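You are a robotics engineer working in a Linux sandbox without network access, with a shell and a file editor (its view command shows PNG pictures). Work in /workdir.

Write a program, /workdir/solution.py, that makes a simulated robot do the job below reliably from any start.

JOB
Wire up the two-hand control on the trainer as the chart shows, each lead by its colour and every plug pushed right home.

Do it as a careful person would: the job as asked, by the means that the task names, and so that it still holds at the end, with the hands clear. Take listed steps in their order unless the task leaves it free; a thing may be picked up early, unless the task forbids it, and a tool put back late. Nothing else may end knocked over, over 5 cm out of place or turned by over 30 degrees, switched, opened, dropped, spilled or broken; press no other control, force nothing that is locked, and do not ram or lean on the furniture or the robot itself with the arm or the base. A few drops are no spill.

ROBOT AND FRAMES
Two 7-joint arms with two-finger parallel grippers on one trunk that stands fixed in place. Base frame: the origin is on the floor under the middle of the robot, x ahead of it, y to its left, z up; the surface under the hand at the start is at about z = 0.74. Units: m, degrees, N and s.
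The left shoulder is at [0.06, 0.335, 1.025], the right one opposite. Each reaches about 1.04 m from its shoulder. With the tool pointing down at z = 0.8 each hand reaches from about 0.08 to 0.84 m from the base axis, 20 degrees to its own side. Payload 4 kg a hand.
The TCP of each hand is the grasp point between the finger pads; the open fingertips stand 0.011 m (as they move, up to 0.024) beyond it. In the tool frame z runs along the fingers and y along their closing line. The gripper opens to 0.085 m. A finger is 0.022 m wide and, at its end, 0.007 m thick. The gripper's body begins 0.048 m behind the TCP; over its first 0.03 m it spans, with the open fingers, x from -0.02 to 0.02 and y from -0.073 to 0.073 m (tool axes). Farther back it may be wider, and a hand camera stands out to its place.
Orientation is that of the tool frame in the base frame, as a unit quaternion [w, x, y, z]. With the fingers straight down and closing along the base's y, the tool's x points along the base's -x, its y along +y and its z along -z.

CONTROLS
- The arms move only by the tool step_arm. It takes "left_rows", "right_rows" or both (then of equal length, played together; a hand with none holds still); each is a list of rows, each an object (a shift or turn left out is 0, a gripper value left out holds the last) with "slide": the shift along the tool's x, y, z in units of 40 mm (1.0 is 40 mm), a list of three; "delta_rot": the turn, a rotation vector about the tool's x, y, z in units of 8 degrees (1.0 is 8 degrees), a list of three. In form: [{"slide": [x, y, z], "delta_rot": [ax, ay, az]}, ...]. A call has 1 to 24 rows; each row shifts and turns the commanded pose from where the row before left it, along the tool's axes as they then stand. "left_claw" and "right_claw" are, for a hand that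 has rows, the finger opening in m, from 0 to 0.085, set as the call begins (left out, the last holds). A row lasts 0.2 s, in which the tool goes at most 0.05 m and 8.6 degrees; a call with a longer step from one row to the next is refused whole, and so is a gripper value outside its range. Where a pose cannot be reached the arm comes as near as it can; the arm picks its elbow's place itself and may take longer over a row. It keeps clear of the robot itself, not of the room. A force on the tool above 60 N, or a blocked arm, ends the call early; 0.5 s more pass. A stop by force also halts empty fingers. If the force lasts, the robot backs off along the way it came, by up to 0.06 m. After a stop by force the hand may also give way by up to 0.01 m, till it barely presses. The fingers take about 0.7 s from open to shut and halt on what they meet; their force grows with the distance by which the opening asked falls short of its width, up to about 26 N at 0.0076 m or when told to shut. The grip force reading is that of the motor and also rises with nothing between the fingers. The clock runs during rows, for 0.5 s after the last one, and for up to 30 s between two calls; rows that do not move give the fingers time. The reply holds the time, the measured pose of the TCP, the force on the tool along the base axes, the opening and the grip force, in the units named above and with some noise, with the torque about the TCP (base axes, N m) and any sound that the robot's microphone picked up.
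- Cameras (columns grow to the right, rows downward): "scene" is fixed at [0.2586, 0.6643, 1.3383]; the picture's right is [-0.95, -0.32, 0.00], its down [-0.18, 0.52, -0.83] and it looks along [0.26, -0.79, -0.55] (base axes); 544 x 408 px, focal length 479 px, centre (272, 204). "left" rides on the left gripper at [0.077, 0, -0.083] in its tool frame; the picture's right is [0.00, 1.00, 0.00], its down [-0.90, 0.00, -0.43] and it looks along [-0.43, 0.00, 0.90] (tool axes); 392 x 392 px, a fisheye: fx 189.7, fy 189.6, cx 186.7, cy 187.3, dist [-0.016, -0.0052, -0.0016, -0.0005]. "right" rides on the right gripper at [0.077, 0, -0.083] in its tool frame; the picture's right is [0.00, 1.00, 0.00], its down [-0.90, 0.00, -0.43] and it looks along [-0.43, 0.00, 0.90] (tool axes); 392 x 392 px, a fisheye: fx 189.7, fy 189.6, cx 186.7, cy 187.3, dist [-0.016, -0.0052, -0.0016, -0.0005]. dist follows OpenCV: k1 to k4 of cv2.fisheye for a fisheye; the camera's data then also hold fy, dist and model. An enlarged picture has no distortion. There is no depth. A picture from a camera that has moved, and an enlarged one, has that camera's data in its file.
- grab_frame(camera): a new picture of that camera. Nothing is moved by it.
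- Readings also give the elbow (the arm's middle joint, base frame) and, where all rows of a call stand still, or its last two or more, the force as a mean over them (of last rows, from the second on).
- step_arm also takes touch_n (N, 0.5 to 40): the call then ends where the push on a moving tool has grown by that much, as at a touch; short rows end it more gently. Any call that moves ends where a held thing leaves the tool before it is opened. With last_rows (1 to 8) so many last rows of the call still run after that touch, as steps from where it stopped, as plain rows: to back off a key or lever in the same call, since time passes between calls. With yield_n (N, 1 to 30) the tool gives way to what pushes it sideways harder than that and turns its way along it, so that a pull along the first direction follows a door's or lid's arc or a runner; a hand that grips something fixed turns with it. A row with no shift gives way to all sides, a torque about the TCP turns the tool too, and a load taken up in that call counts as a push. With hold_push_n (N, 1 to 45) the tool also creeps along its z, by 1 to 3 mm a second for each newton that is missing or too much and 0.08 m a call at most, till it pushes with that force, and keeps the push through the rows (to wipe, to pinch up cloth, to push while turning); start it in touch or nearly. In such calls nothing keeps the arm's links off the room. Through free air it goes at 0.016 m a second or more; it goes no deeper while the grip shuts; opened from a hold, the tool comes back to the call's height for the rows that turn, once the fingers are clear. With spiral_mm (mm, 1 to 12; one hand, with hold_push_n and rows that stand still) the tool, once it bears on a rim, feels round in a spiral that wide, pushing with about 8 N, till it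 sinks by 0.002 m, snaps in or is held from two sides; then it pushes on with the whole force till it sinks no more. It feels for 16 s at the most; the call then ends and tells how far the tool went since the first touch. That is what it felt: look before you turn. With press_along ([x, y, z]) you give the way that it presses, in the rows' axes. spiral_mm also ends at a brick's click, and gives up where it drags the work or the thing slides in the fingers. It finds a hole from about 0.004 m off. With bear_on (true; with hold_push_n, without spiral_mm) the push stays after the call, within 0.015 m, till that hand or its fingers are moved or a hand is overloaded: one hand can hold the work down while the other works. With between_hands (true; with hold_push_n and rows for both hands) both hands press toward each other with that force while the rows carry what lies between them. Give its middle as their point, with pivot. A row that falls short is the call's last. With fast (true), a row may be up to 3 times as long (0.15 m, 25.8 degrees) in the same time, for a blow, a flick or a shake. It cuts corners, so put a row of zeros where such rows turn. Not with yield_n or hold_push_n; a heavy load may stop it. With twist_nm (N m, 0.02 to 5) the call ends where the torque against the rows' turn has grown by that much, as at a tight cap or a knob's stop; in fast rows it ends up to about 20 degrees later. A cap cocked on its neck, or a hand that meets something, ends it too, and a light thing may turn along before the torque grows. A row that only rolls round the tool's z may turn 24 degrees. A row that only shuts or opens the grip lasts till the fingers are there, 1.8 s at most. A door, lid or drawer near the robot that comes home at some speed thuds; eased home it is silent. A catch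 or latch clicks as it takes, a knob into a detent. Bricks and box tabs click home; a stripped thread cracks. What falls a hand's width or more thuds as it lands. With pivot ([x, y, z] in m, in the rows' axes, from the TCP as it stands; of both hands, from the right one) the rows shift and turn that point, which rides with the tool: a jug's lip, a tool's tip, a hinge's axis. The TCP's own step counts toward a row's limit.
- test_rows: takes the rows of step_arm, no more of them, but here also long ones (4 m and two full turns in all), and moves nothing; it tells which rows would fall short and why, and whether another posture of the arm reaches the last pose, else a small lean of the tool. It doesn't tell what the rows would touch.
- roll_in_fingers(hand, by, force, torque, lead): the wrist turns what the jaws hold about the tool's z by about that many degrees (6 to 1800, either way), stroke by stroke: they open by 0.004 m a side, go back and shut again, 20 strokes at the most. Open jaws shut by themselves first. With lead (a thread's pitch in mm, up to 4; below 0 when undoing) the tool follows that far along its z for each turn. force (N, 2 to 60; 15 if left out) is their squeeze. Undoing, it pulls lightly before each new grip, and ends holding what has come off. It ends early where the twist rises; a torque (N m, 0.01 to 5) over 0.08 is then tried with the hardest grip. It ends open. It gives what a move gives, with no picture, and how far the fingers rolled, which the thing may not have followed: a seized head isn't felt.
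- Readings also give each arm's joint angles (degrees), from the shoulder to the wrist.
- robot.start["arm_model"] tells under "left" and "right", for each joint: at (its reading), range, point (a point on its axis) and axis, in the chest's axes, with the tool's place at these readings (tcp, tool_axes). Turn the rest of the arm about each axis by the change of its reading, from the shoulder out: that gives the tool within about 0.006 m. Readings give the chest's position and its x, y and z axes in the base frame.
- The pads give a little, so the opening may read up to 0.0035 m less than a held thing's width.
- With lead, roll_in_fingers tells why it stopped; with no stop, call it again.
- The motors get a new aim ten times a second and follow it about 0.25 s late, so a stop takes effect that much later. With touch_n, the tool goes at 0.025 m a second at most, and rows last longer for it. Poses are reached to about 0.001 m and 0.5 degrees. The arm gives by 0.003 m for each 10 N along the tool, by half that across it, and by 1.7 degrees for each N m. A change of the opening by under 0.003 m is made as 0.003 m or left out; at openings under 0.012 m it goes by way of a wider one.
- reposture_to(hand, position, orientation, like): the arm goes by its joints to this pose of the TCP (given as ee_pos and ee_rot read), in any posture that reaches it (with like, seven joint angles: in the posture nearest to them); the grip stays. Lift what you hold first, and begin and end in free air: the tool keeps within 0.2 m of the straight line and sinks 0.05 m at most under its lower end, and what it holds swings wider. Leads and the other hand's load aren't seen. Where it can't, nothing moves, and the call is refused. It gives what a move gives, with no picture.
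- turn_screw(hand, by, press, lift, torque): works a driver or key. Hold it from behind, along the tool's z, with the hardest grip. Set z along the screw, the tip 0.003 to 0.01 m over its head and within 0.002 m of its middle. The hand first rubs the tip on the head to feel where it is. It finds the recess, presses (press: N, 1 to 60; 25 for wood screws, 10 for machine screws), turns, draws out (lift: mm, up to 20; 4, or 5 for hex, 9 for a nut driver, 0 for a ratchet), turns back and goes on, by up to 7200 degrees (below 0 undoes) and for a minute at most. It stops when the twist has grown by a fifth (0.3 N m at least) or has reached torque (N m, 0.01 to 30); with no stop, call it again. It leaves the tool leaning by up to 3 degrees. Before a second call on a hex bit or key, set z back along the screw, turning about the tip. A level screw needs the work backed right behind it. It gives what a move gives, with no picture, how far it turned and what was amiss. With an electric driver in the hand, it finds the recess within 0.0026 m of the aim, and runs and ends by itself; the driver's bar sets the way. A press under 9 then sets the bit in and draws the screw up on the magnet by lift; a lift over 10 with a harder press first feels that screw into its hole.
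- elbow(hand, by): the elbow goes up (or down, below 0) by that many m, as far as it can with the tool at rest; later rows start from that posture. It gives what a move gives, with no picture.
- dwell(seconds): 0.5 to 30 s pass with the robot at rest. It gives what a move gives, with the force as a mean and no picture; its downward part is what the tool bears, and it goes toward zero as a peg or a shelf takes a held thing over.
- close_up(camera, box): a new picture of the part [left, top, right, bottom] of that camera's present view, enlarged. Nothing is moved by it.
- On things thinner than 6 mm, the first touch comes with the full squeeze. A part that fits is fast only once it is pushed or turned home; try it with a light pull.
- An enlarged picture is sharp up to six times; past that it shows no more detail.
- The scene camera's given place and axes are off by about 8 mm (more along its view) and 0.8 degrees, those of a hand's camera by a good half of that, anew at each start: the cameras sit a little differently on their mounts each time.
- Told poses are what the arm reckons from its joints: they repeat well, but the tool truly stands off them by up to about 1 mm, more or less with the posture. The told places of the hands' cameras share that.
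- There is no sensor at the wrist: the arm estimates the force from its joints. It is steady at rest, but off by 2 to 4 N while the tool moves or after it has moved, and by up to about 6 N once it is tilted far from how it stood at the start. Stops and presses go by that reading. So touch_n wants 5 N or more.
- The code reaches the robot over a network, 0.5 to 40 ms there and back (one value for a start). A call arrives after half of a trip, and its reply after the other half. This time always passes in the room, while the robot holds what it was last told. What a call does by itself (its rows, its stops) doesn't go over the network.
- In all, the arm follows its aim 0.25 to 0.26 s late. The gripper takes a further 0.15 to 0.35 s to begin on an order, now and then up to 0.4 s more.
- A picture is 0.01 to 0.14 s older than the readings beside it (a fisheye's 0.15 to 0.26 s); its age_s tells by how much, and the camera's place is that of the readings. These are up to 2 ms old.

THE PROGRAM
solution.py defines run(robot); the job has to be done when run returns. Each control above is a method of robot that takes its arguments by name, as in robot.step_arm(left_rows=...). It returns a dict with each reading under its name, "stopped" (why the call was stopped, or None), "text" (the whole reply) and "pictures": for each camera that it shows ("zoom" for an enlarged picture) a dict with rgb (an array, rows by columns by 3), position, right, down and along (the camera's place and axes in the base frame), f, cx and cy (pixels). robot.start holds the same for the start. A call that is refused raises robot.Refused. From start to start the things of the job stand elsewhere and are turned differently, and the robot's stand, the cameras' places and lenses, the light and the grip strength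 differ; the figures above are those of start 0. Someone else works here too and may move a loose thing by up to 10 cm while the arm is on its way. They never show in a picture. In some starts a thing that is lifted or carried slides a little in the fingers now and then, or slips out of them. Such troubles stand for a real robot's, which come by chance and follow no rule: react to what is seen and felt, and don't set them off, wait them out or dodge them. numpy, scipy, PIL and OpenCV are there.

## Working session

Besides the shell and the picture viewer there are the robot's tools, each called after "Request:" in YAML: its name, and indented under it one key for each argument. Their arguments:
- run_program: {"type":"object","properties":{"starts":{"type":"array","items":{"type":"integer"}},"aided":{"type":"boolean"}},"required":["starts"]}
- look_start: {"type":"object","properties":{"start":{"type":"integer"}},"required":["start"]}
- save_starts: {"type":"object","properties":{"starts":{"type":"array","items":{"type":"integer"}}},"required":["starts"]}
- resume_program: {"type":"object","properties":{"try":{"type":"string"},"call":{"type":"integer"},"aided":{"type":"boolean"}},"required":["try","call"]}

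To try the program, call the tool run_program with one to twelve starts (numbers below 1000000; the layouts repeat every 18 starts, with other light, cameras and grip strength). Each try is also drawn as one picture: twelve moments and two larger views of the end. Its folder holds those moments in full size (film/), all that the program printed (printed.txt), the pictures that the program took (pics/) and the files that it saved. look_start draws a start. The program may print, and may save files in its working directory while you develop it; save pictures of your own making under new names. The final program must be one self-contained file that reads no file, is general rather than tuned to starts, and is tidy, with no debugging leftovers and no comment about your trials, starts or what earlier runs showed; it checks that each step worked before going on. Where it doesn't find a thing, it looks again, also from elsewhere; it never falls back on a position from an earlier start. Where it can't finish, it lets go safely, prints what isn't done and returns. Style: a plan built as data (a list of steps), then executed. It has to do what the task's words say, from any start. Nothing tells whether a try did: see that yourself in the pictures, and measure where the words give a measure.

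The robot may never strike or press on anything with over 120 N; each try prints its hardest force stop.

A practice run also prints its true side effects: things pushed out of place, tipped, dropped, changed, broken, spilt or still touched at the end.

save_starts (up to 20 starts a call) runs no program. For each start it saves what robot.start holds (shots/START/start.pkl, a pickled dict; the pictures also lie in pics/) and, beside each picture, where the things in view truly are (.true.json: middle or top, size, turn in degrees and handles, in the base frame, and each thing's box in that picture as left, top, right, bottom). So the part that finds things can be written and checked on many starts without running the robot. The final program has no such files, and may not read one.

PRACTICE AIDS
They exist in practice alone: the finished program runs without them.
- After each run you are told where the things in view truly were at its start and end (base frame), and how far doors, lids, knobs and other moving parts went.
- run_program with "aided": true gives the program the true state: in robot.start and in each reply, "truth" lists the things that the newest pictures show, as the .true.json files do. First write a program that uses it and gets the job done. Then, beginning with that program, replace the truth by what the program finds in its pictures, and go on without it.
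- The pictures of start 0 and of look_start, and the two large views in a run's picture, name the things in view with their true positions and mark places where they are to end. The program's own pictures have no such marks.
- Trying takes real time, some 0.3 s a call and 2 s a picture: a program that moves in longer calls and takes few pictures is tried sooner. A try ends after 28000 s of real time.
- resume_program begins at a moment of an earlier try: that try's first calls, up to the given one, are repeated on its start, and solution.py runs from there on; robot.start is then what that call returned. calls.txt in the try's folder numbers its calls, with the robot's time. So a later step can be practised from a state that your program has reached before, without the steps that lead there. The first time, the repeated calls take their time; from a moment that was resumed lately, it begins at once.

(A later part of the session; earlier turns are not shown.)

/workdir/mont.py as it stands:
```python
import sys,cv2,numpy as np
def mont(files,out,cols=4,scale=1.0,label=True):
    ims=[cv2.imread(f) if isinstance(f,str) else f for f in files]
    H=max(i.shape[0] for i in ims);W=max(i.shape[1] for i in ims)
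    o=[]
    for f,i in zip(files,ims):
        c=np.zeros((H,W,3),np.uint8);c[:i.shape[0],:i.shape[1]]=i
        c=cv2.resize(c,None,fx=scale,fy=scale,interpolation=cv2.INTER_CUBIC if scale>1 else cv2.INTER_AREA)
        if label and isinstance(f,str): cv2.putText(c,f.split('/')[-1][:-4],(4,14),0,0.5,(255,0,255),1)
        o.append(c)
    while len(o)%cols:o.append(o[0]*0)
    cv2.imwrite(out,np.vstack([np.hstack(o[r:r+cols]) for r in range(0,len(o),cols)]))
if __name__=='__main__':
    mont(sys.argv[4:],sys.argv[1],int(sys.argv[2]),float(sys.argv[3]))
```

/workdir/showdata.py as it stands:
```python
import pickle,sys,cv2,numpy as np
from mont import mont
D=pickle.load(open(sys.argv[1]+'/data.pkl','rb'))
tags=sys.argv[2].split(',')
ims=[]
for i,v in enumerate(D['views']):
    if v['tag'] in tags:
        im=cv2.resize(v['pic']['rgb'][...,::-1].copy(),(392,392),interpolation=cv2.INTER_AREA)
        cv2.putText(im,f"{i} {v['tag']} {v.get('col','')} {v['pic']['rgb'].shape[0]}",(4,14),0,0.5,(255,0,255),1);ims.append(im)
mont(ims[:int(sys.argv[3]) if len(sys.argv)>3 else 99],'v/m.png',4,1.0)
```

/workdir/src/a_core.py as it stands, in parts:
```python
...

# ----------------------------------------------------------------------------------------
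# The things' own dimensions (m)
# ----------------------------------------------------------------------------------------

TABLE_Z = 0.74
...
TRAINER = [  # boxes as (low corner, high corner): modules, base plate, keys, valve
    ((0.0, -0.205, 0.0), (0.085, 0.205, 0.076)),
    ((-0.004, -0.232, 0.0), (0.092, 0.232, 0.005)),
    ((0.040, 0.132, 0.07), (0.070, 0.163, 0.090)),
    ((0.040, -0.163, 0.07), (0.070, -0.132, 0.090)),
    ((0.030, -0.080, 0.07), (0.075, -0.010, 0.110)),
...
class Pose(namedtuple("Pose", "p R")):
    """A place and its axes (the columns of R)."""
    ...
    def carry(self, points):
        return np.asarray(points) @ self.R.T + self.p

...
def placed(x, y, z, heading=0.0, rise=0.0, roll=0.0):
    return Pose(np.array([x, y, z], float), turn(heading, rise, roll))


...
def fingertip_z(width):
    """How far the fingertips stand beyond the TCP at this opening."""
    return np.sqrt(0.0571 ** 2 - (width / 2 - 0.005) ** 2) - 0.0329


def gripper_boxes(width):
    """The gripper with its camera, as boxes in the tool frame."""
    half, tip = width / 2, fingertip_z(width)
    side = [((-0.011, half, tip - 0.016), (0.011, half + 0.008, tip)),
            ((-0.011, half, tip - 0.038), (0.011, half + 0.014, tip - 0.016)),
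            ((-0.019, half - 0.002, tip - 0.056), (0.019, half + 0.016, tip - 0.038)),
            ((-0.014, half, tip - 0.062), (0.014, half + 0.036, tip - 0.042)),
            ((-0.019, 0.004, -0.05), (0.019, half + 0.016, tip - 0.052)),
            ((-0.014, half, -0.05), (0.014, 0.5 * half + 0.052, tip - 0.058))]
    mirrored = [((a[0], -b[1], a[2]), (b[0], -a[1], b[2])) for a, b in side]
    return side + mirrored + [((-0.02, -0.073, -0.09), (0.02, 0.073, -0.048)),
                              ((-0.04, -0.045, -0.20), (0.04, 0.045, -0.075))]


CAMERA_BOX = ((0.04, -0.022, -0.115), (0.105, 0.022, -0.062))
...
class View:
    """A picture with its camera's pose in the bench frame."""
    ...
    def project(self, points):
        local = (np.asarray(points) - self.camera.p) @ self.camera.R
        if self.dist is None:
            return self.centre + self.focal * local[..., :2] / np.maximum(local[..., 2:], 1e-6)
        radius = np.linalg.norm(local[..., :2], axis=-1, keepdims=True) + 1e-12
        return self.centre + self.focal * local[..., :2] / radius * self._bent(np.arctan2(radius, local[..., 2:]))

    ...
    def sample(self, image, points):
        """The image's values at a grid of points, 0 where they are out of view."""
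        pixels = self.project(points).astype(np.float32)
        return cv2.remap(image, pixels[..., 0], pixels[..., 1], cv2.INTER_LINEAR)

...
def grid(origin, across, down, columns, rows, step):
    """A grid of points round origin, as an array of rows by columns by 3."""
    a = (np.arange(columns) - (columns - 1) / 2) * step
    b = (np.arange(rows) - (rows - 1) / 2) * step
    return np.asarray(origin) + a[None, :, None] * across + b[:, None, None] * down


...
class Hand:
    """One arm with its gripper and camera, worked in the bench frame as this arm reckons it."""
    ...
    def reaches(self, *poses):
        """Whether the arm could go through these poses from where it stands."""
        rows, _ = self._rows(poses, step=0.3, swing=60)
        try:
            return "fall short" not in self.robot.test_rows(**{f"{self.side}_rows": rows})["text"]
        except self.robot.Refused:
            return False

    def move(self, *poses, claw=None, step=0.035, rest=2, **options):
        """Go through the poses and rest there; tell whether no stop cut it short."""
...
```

View /workdir/v/m.png

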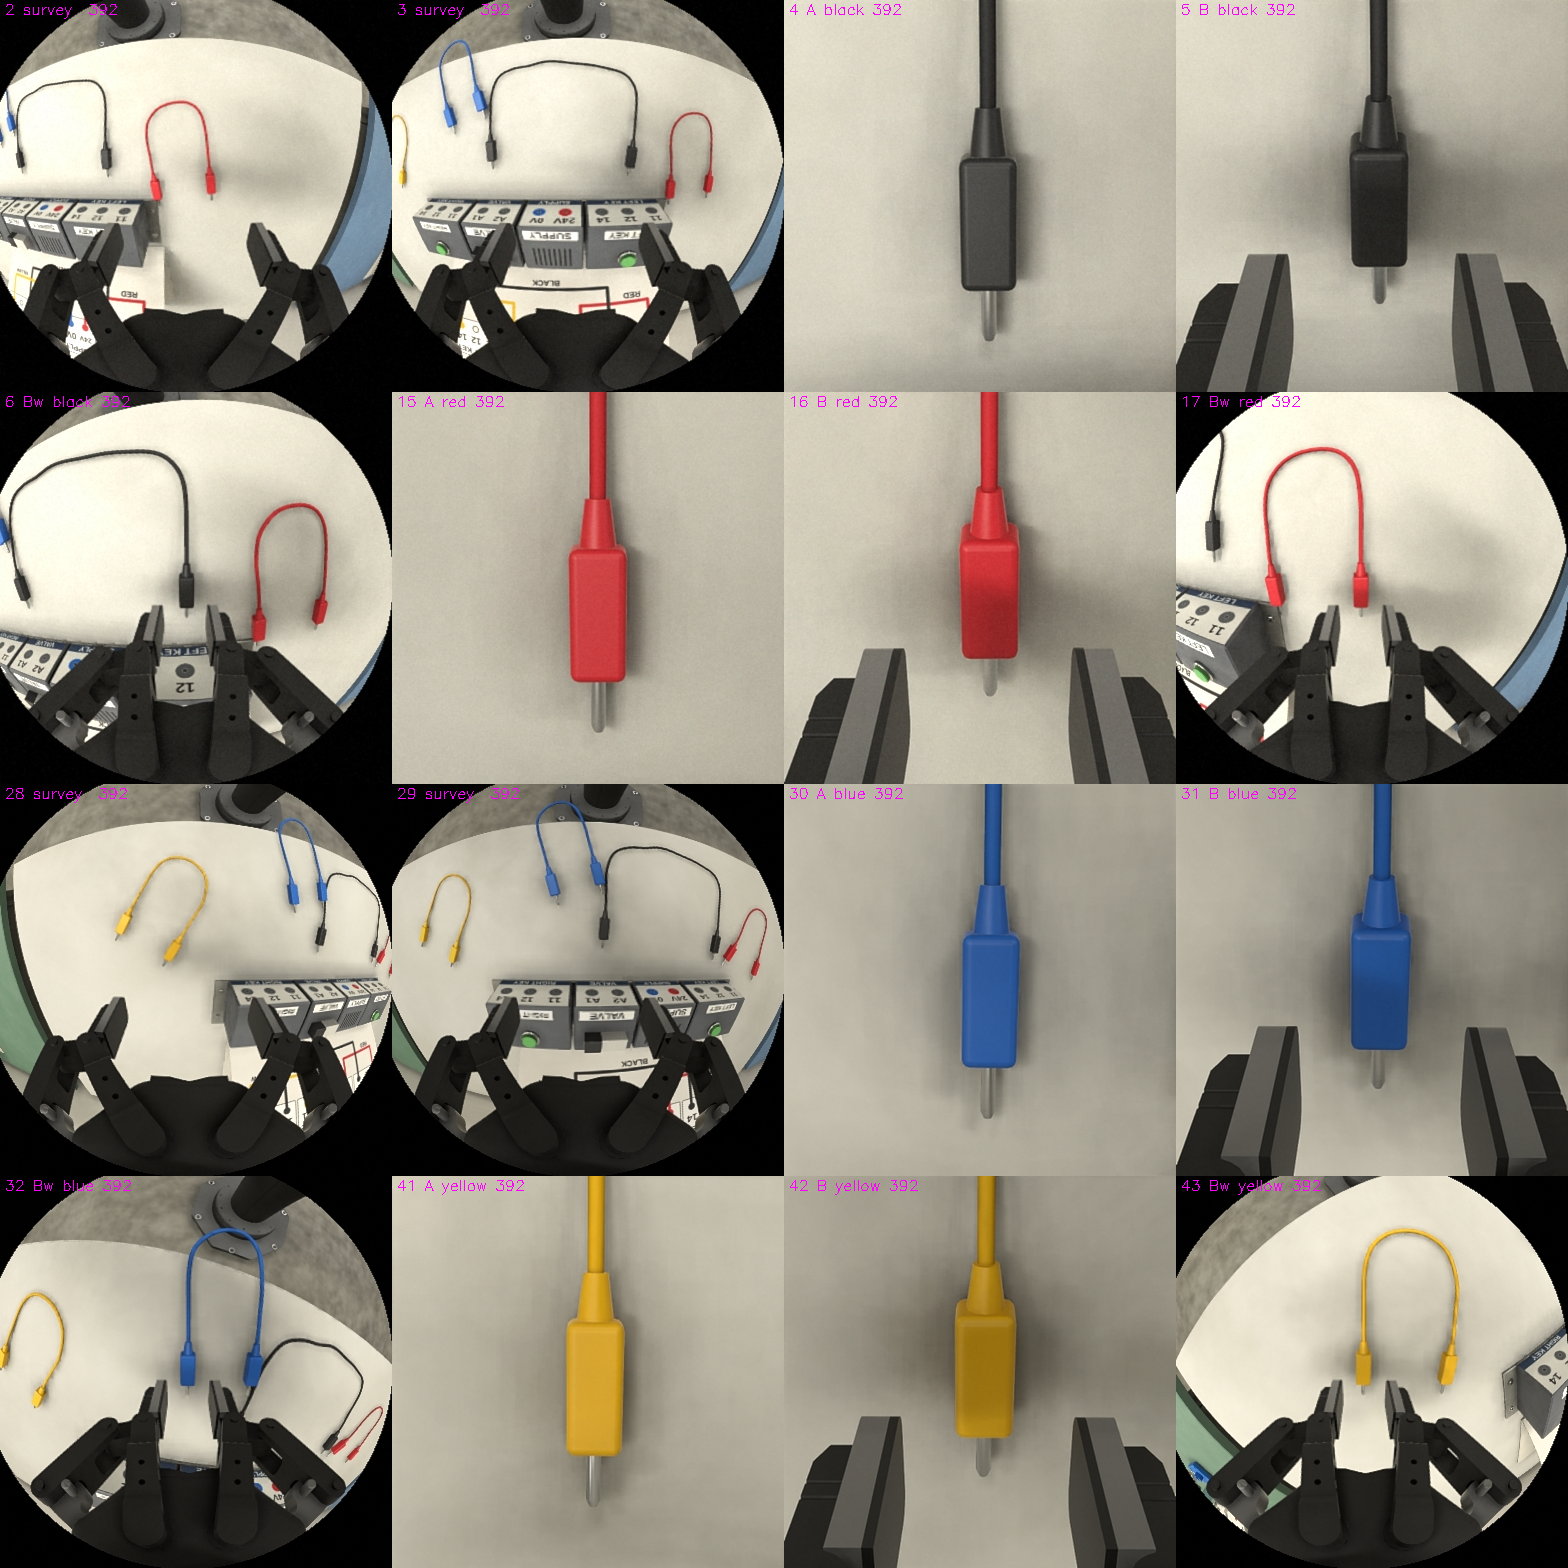

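```bash
cd /workdir && python3 showdata.py runs/008_start0 chart,chartz,G,H,S 20
```

```text
(no output)
```

View /workdir/v/m.png

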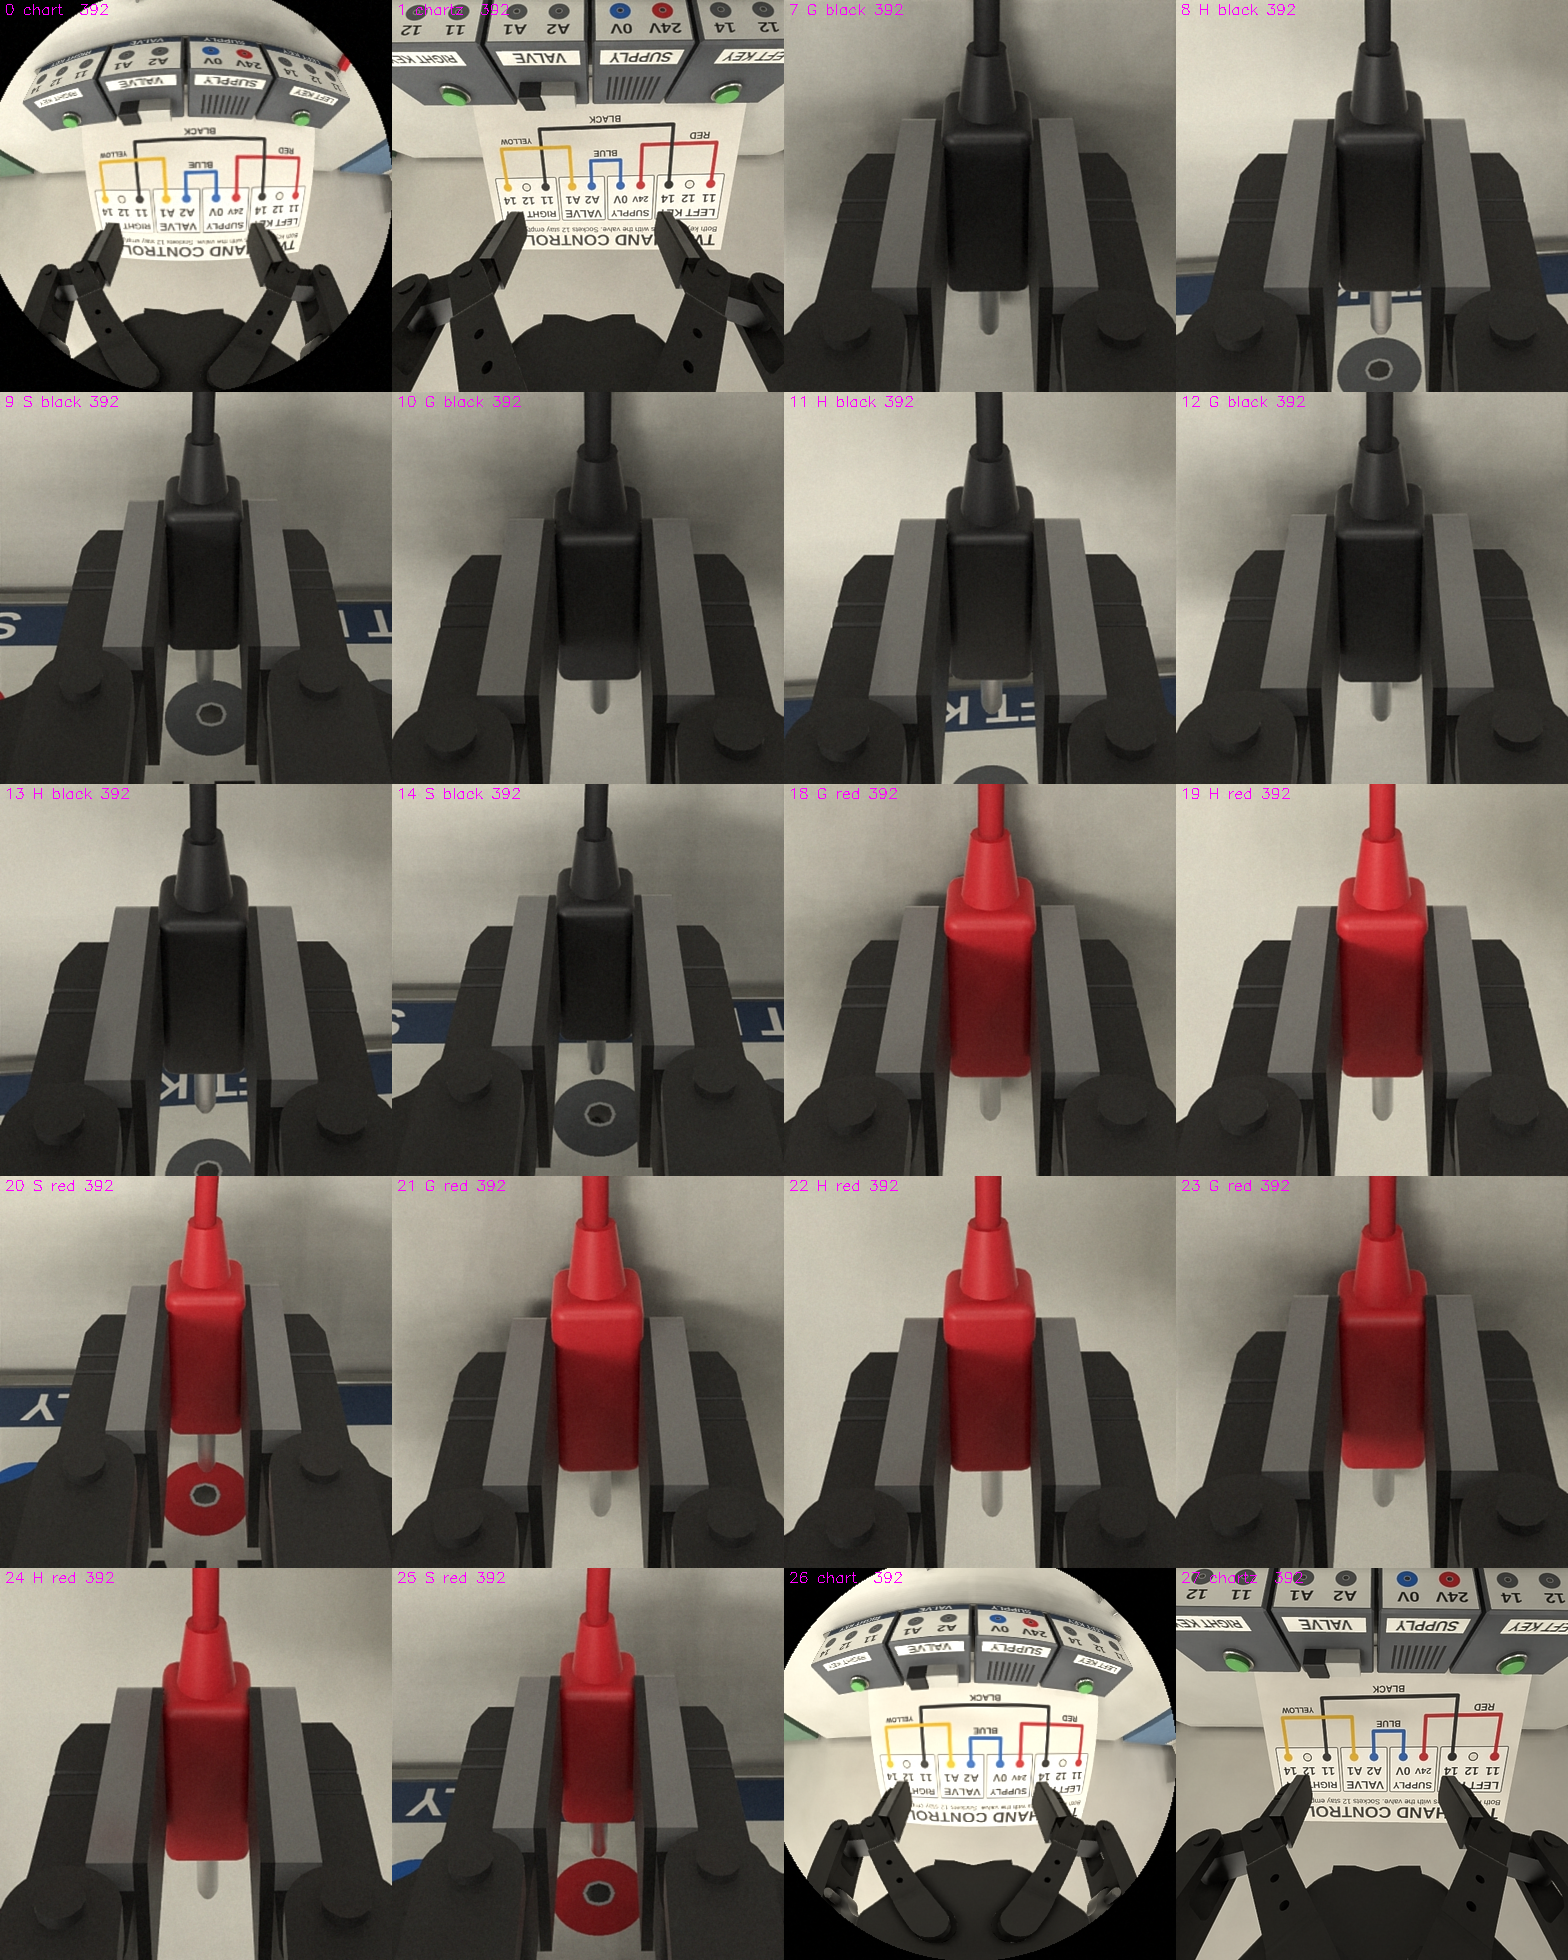

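```bash
cd /workdir && cat > src/dev_grip.py <<'E'

import pickle
def run(robot):
    h=Hand(robot,'left');h.bench=placed(0,0,0)
    sc=robot.start['pictures']['scene'];V=View(sc,placed(0,0,0))
    r,d,a=V.camera.R.T
    out=[]
    p=V.camera.p+0.5*a+0.05*d
    for name,R in [('front',np.column_stack([-a,np.cross(d,-a),d])),('side',np.column_stack([r,np.cross(d,r),d]))]:
        g=Pose(p,R)
        print(name,h.reaches(g))
        for w in [0.085,0.03,0.013]:
            h.move(g,claw=w,rest=5)
            u,v=V.project(p-0.05*d)
            z=robot.close_up(camera='scene',box=[int(u-140),int(v-105),int(u+140),int(v+105)])['pictures']['zoom']
            out.append((name,h.width,tuple(h.pose),z))
    pickle.dump(out,open('grip.pkl','wb'))
E
cat src/a_core.py src/b_trainer.py src/dev_grip.py > solution.py
```

```text
(no output)
```

Request:
run_program:
  starts: [0]
  aided: true

```text
start 0: the program ran to its end; ended at 17 s after 14 calls; force stops 0; side effects: none; picture: runs/010_start0/film.png
truly, at the start (base frame, m): red patch lead middle [0.52, 0.237, 0.743]; red patch plug middle [0.605, 0.206, 0.746], turned -83.0 degrees; red patch plug middle [0.595, 0.286, 0.746], turned -83.0 degrees; black patch lead middle [0.453, 0.04, 0.743]; black patch plug middle [0.554, 0.134, 0.746], turned -94.0 degrees; black patch plug middle [0.541, -0.066, 0.746], turned -94.0 degrees; yellow patch lead middle [0.484, -0.303, 0.743]; yellow patch plug middle [0.533, -0.379, 0.746], turned -121.0 degrees; yellow patch plug middle [0.574, -0.311, 0.746], turned -121.0 degrees; blue patch lead middle [0.397, -0.125, 0.743]; blue patch plug middle [0.481, -0.134, 0.746], turned -75.0 degrees; blue patch plug middle [0.466, -0.076, 0.746], turned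 -76.0 degrees; right trainer key middle [0.675, -0.167, 0.822], slid to -0.0 (shut 0.0, open 0.004); left trainer key middle [0.675, 0.128, 0.822], slid to -0.0 (shut 0.0, open 0.004)
truly, at the end (base frame, m): red patch lead middle [0.52, 0.237, 0.743]; red patch plug middle [0.605, 0.206, 0.746], turned -83.0 degrees; red patch plug middle [0.595, 0.286, 0.746], turned -83.0 degrees; black patch lead middle [0.453, 0.04, 0.743]; black patch plug middle [0.554, 0.134, 0.746], turned -94.0 degrees; black patch plug middle [0.541, -0.066, 0.746], turned -94.0 degrees; yellow patch lead middle [0.484, -0.303, 0.743]; yellow patch plug middle [0.533, -0.379, 0.746], turned -121.0 degrees; yellow patch plug middle [0.574, -0.311, 0.746], turned -121.0 degrees; blue patch lead middle [0.397, -0.125, 0.743]; blue patch plug middle [0.481, -0.134, 0.746], turned -75.0 degrees; blue patch plug middle [0.466, -0.076, 0.746], turned -76.0 degrees; right trainer key middle [0.675, -0.167, 0.822], slid to -0.0 (shut 0.0, open 0.004); left trainer key middle [0.675, 0.128, 0.822], slid to -0.0 (shut 0.0, open 0.004)
truly, parts that move: right trainer key slides from 0 (shut) to 4 (open) mm: -0 at the start, -0 to -0 on the way, -0 at the end; left trainer key slides from 0 (shut) to 4 (open) mm: -0 at the start, -0 to -0 on the way, -0 at the end
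front False
side True
```

```bash
cd /workdir && cat > t3.py <<'E'
exec(open('src/a_core.py').read()+open('src/b_trainer.py').read())
import pickle
from mont import mont
def draw_box(im,view,pose,box,col,s=1,off=0):
    lo,hi=np.array(box[0]),np.array(box[1])
    C=np.array([[ (lo,hi)[i>>k&1][k] for k in range(3)] for i in range(8)])
    for i in range(8):
        for k in range(3):
            if not i>>k&1:
                P=view.project(pose.carry(np.linspace(C[i],C[i|1<<k],20)))+off
                cv2.polylines(im,[np.round(((P+0.5)*s-0.5)*16).astype(np.int32)],False,col,1,cv2.LINE_AA,4)
if __name__=='__main__':
    ims=[]
    for name,w,pose,z in pickle.load(open('runs/010_start0/grip.pkl','rb')):
        v=View(z,placed(0,0,0));pose=Pose(*pose)
        im=np.clip(255*(z['rgb'][...,::-1]/255.)**0.6,0,255).astype(np.uint8)
        im=cv2.resize(im,None,fx=1.2,fy=1.2)
        for b in gripper_boxes(w)+[CAMERA_BOX]:draw_box(im,v,pose,b,(0,255,0),1.2)
        ims.append(im)
    mont(ims,'v/m.png',3,1.0)
E
python3 t3.py
```

```text
(no output)
```

View /workdir/v/m.png

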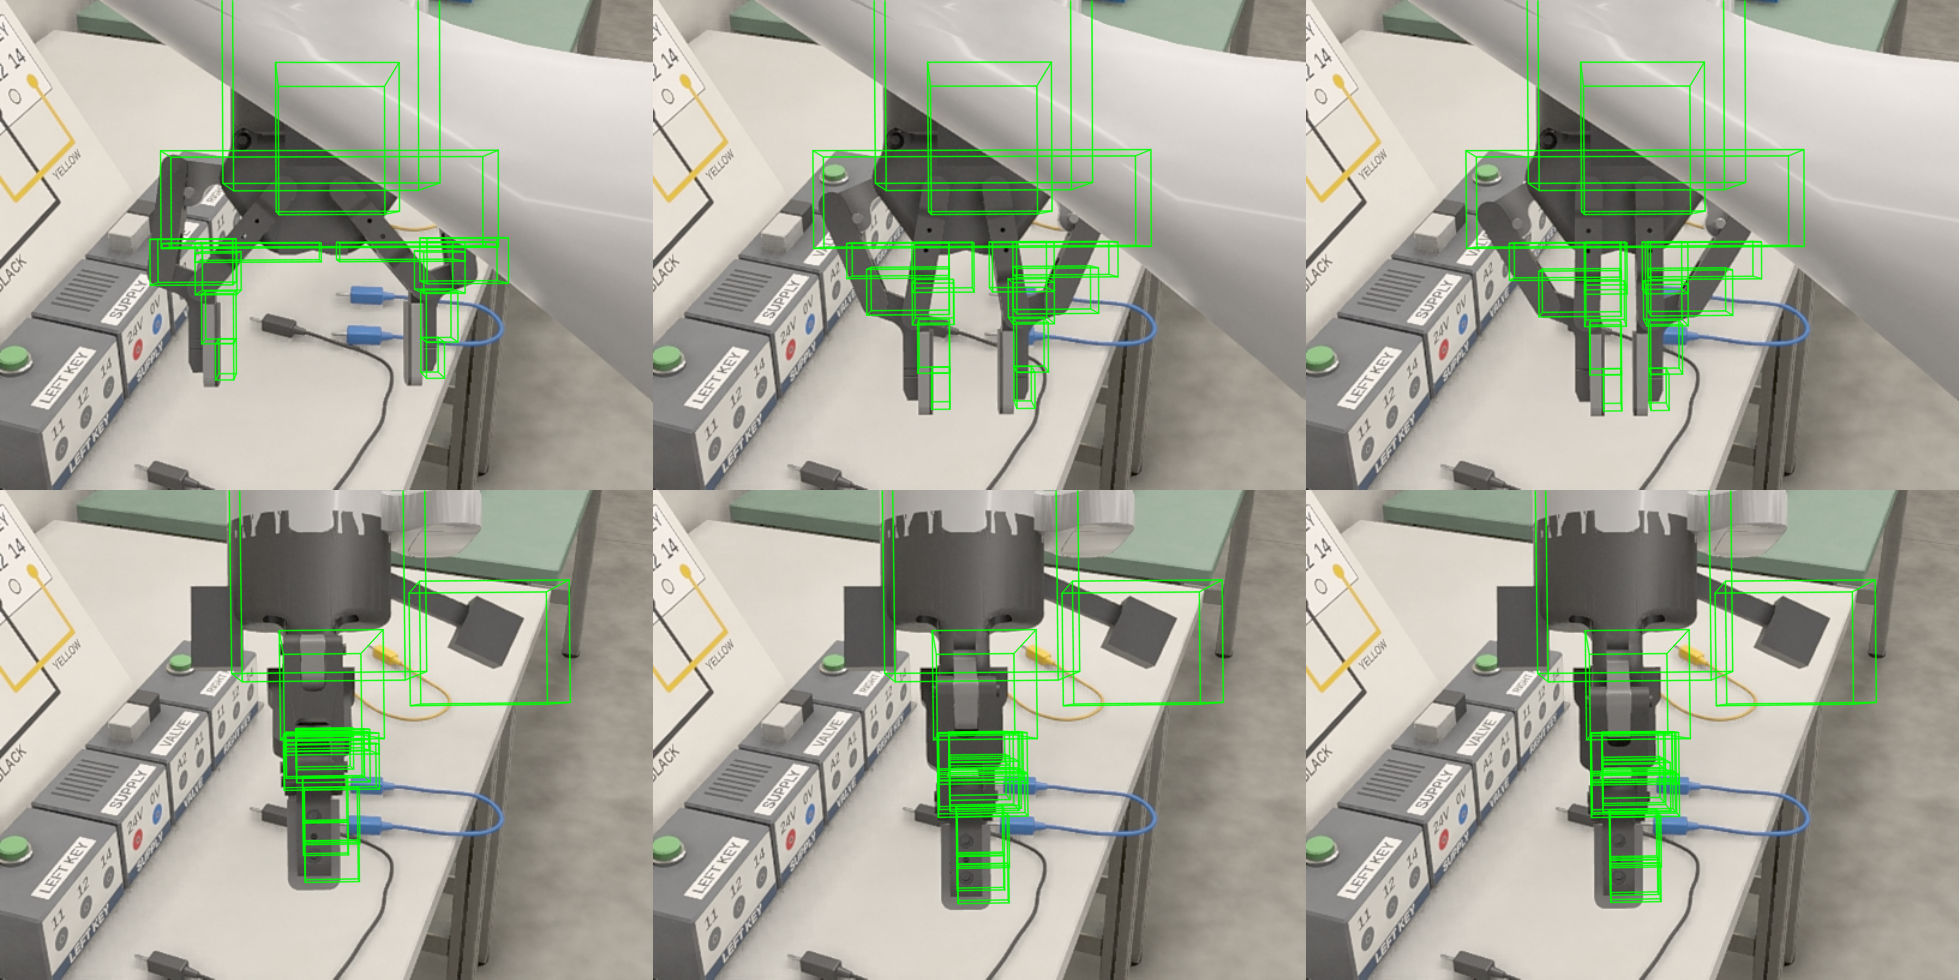

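```bash
cd /workdir && cat > t4.py <<'E'
exec(open('t3.py').read().split("if __name__")[0])
G=pickle.load(open('runs/010_start0/grip.pkl','rb'));ims=[]
for k in [1,2,4]:
    name,w,pose,z=G[k];v=View(z,placed(0,0,0));pose=Pose(*pose)
    v.centre=v.centre+np.array([-14.5,5.0])/1.2
    st=0.0003
    pts=grid([0,0,-0.065],Y if name=='front' else X,Z,700,660,st)
    im=v.sample(np.clip(255*(z['rgb'][...,::-1]/255.)**0.6,0,255).astype(np.uint8),pose.carry(pts))
    for mm in range(-100,101,10):
        u=int(round(349.5+mm/0.3));cv2.line(im,(u,0),(u,660),(0,200,0) if mm%50 else (0,0,255),1);cv2.putText(im,str(mm),(u+1,655),0,0.35,(255,0,0),1)
    for mm in range(-160,31,10):
        u=int(round(329.5+(mm+65)/0.3));cv2.line(im,(0,u),(700,u),(0,200,0) if mm%50 else (0,0,255),1);cv2.putText(im,str(mm),(2,u-2),0,0.35,(255,0,0),1)
    print(w,fingertip_z(w));ims.append(im)
mont(ims,'v/m.png',3,1.0)
E
python3 t4.py
```

```text
0.0296 0.023352733266926683
0.0129 0.024181586347963385
0.0296 0.023352733266926683
```

View /workdir/v/m.png

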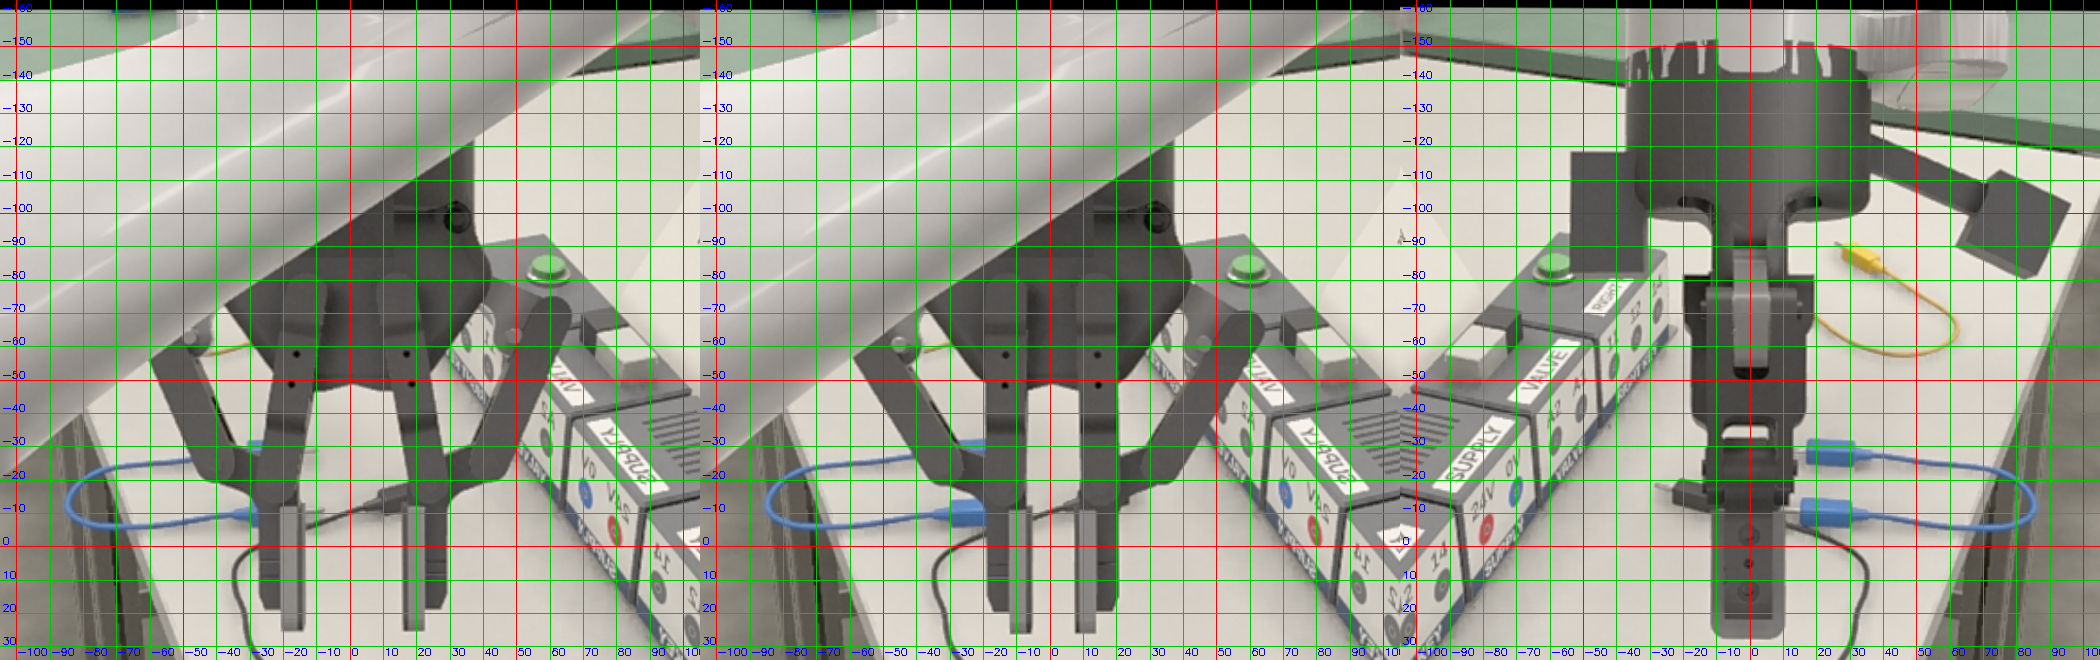

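```bash
cd /workdir && python3 - <<'E'
s=open('src/a_core.py').read()
old=s[s.index("    side = [((-0.011, half, tip - 0.016)"):s.index("\n\n# ----------------------------------------------------------------------------------------\n# Pictures")]
new='''    side = [((-0.011, half, tip - 0.037), (0.011, half + 0.007, tip)),
            ((-0.008, half, tip - 0.037), (0.008, half + 0.014, tip - 0.006)),
            ((-0.014, half, tip - 0.058), (0.014, half + 0.016, tip - 0.035)),
            ((-0.012, half, tip - 0.060), (0.012, half + 0.036, tip - 0.041)),
            ((-0.012, half, tip - 0.078), (0.012, min(half + 0.046, 0.075), tip - 0.060)),
            ((-0.012, 0.0, -0.100), (0.012, 0.062 + half / 3, tip - 0.076)),
            ((-0.020, half - 0.006, -0.085), (0.020, half + 0.014, tip - 0.058))]
    mirrored = [((a[0], -b[1], a[2]), (b[0], -a[1], b[2])) for a, b in side]
    return side + mirrored + [((-0.012, -0.02, -0.10), (0.012, 0.02, -0.047)),
                              ((-0.038, -0.04, -0.20), (0.038, 0.04, -0.098)),
                              ((-0.055, -0.013, -0.12), (-0.03, 0.013, -0.082))]


CAMERA_BOX = ((0.06, -0.016, -0.116), (0.099, 0.016, -0.080))
'''
open('src/a_core.py','w').write(s.replace(old,new))
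E
cat > t5.py <<'E'
exec(open('t3.py').read().split("if __name__")[0])
D=pickle.load(open('runs/008_start0/data.pkl','rb'));ims=[]
def V(d):
    v=View(d['pic'],Pose(*d['bench']),d['mount']);v.tool=Pose(*d['tool']);v.width=d['width'];return v
for k in [1,2,3,28]:
    v=V(D['views'][k]);s=2.4
    im=cv2.resize(np.clip(255*(v.rgb[...,::-1]/255.)**0.7,0,255).astype(np.uint8),None,fx=s,fy=s,interpolation=cv2.INTER_CUBIC)
    for b in TRAINER:draw_box(im,v,placed(0,0,0),b,(0,0,255),s)
    if k==28:
        for b in gripper_boxes(v.width):draw_box(im,v,v.tool,b,(0,255,0),s)
    ims.append(im)
mont(ims,'v/m.png',2,1.0)
E
python3 t5.py
```

```text
(no output)
```

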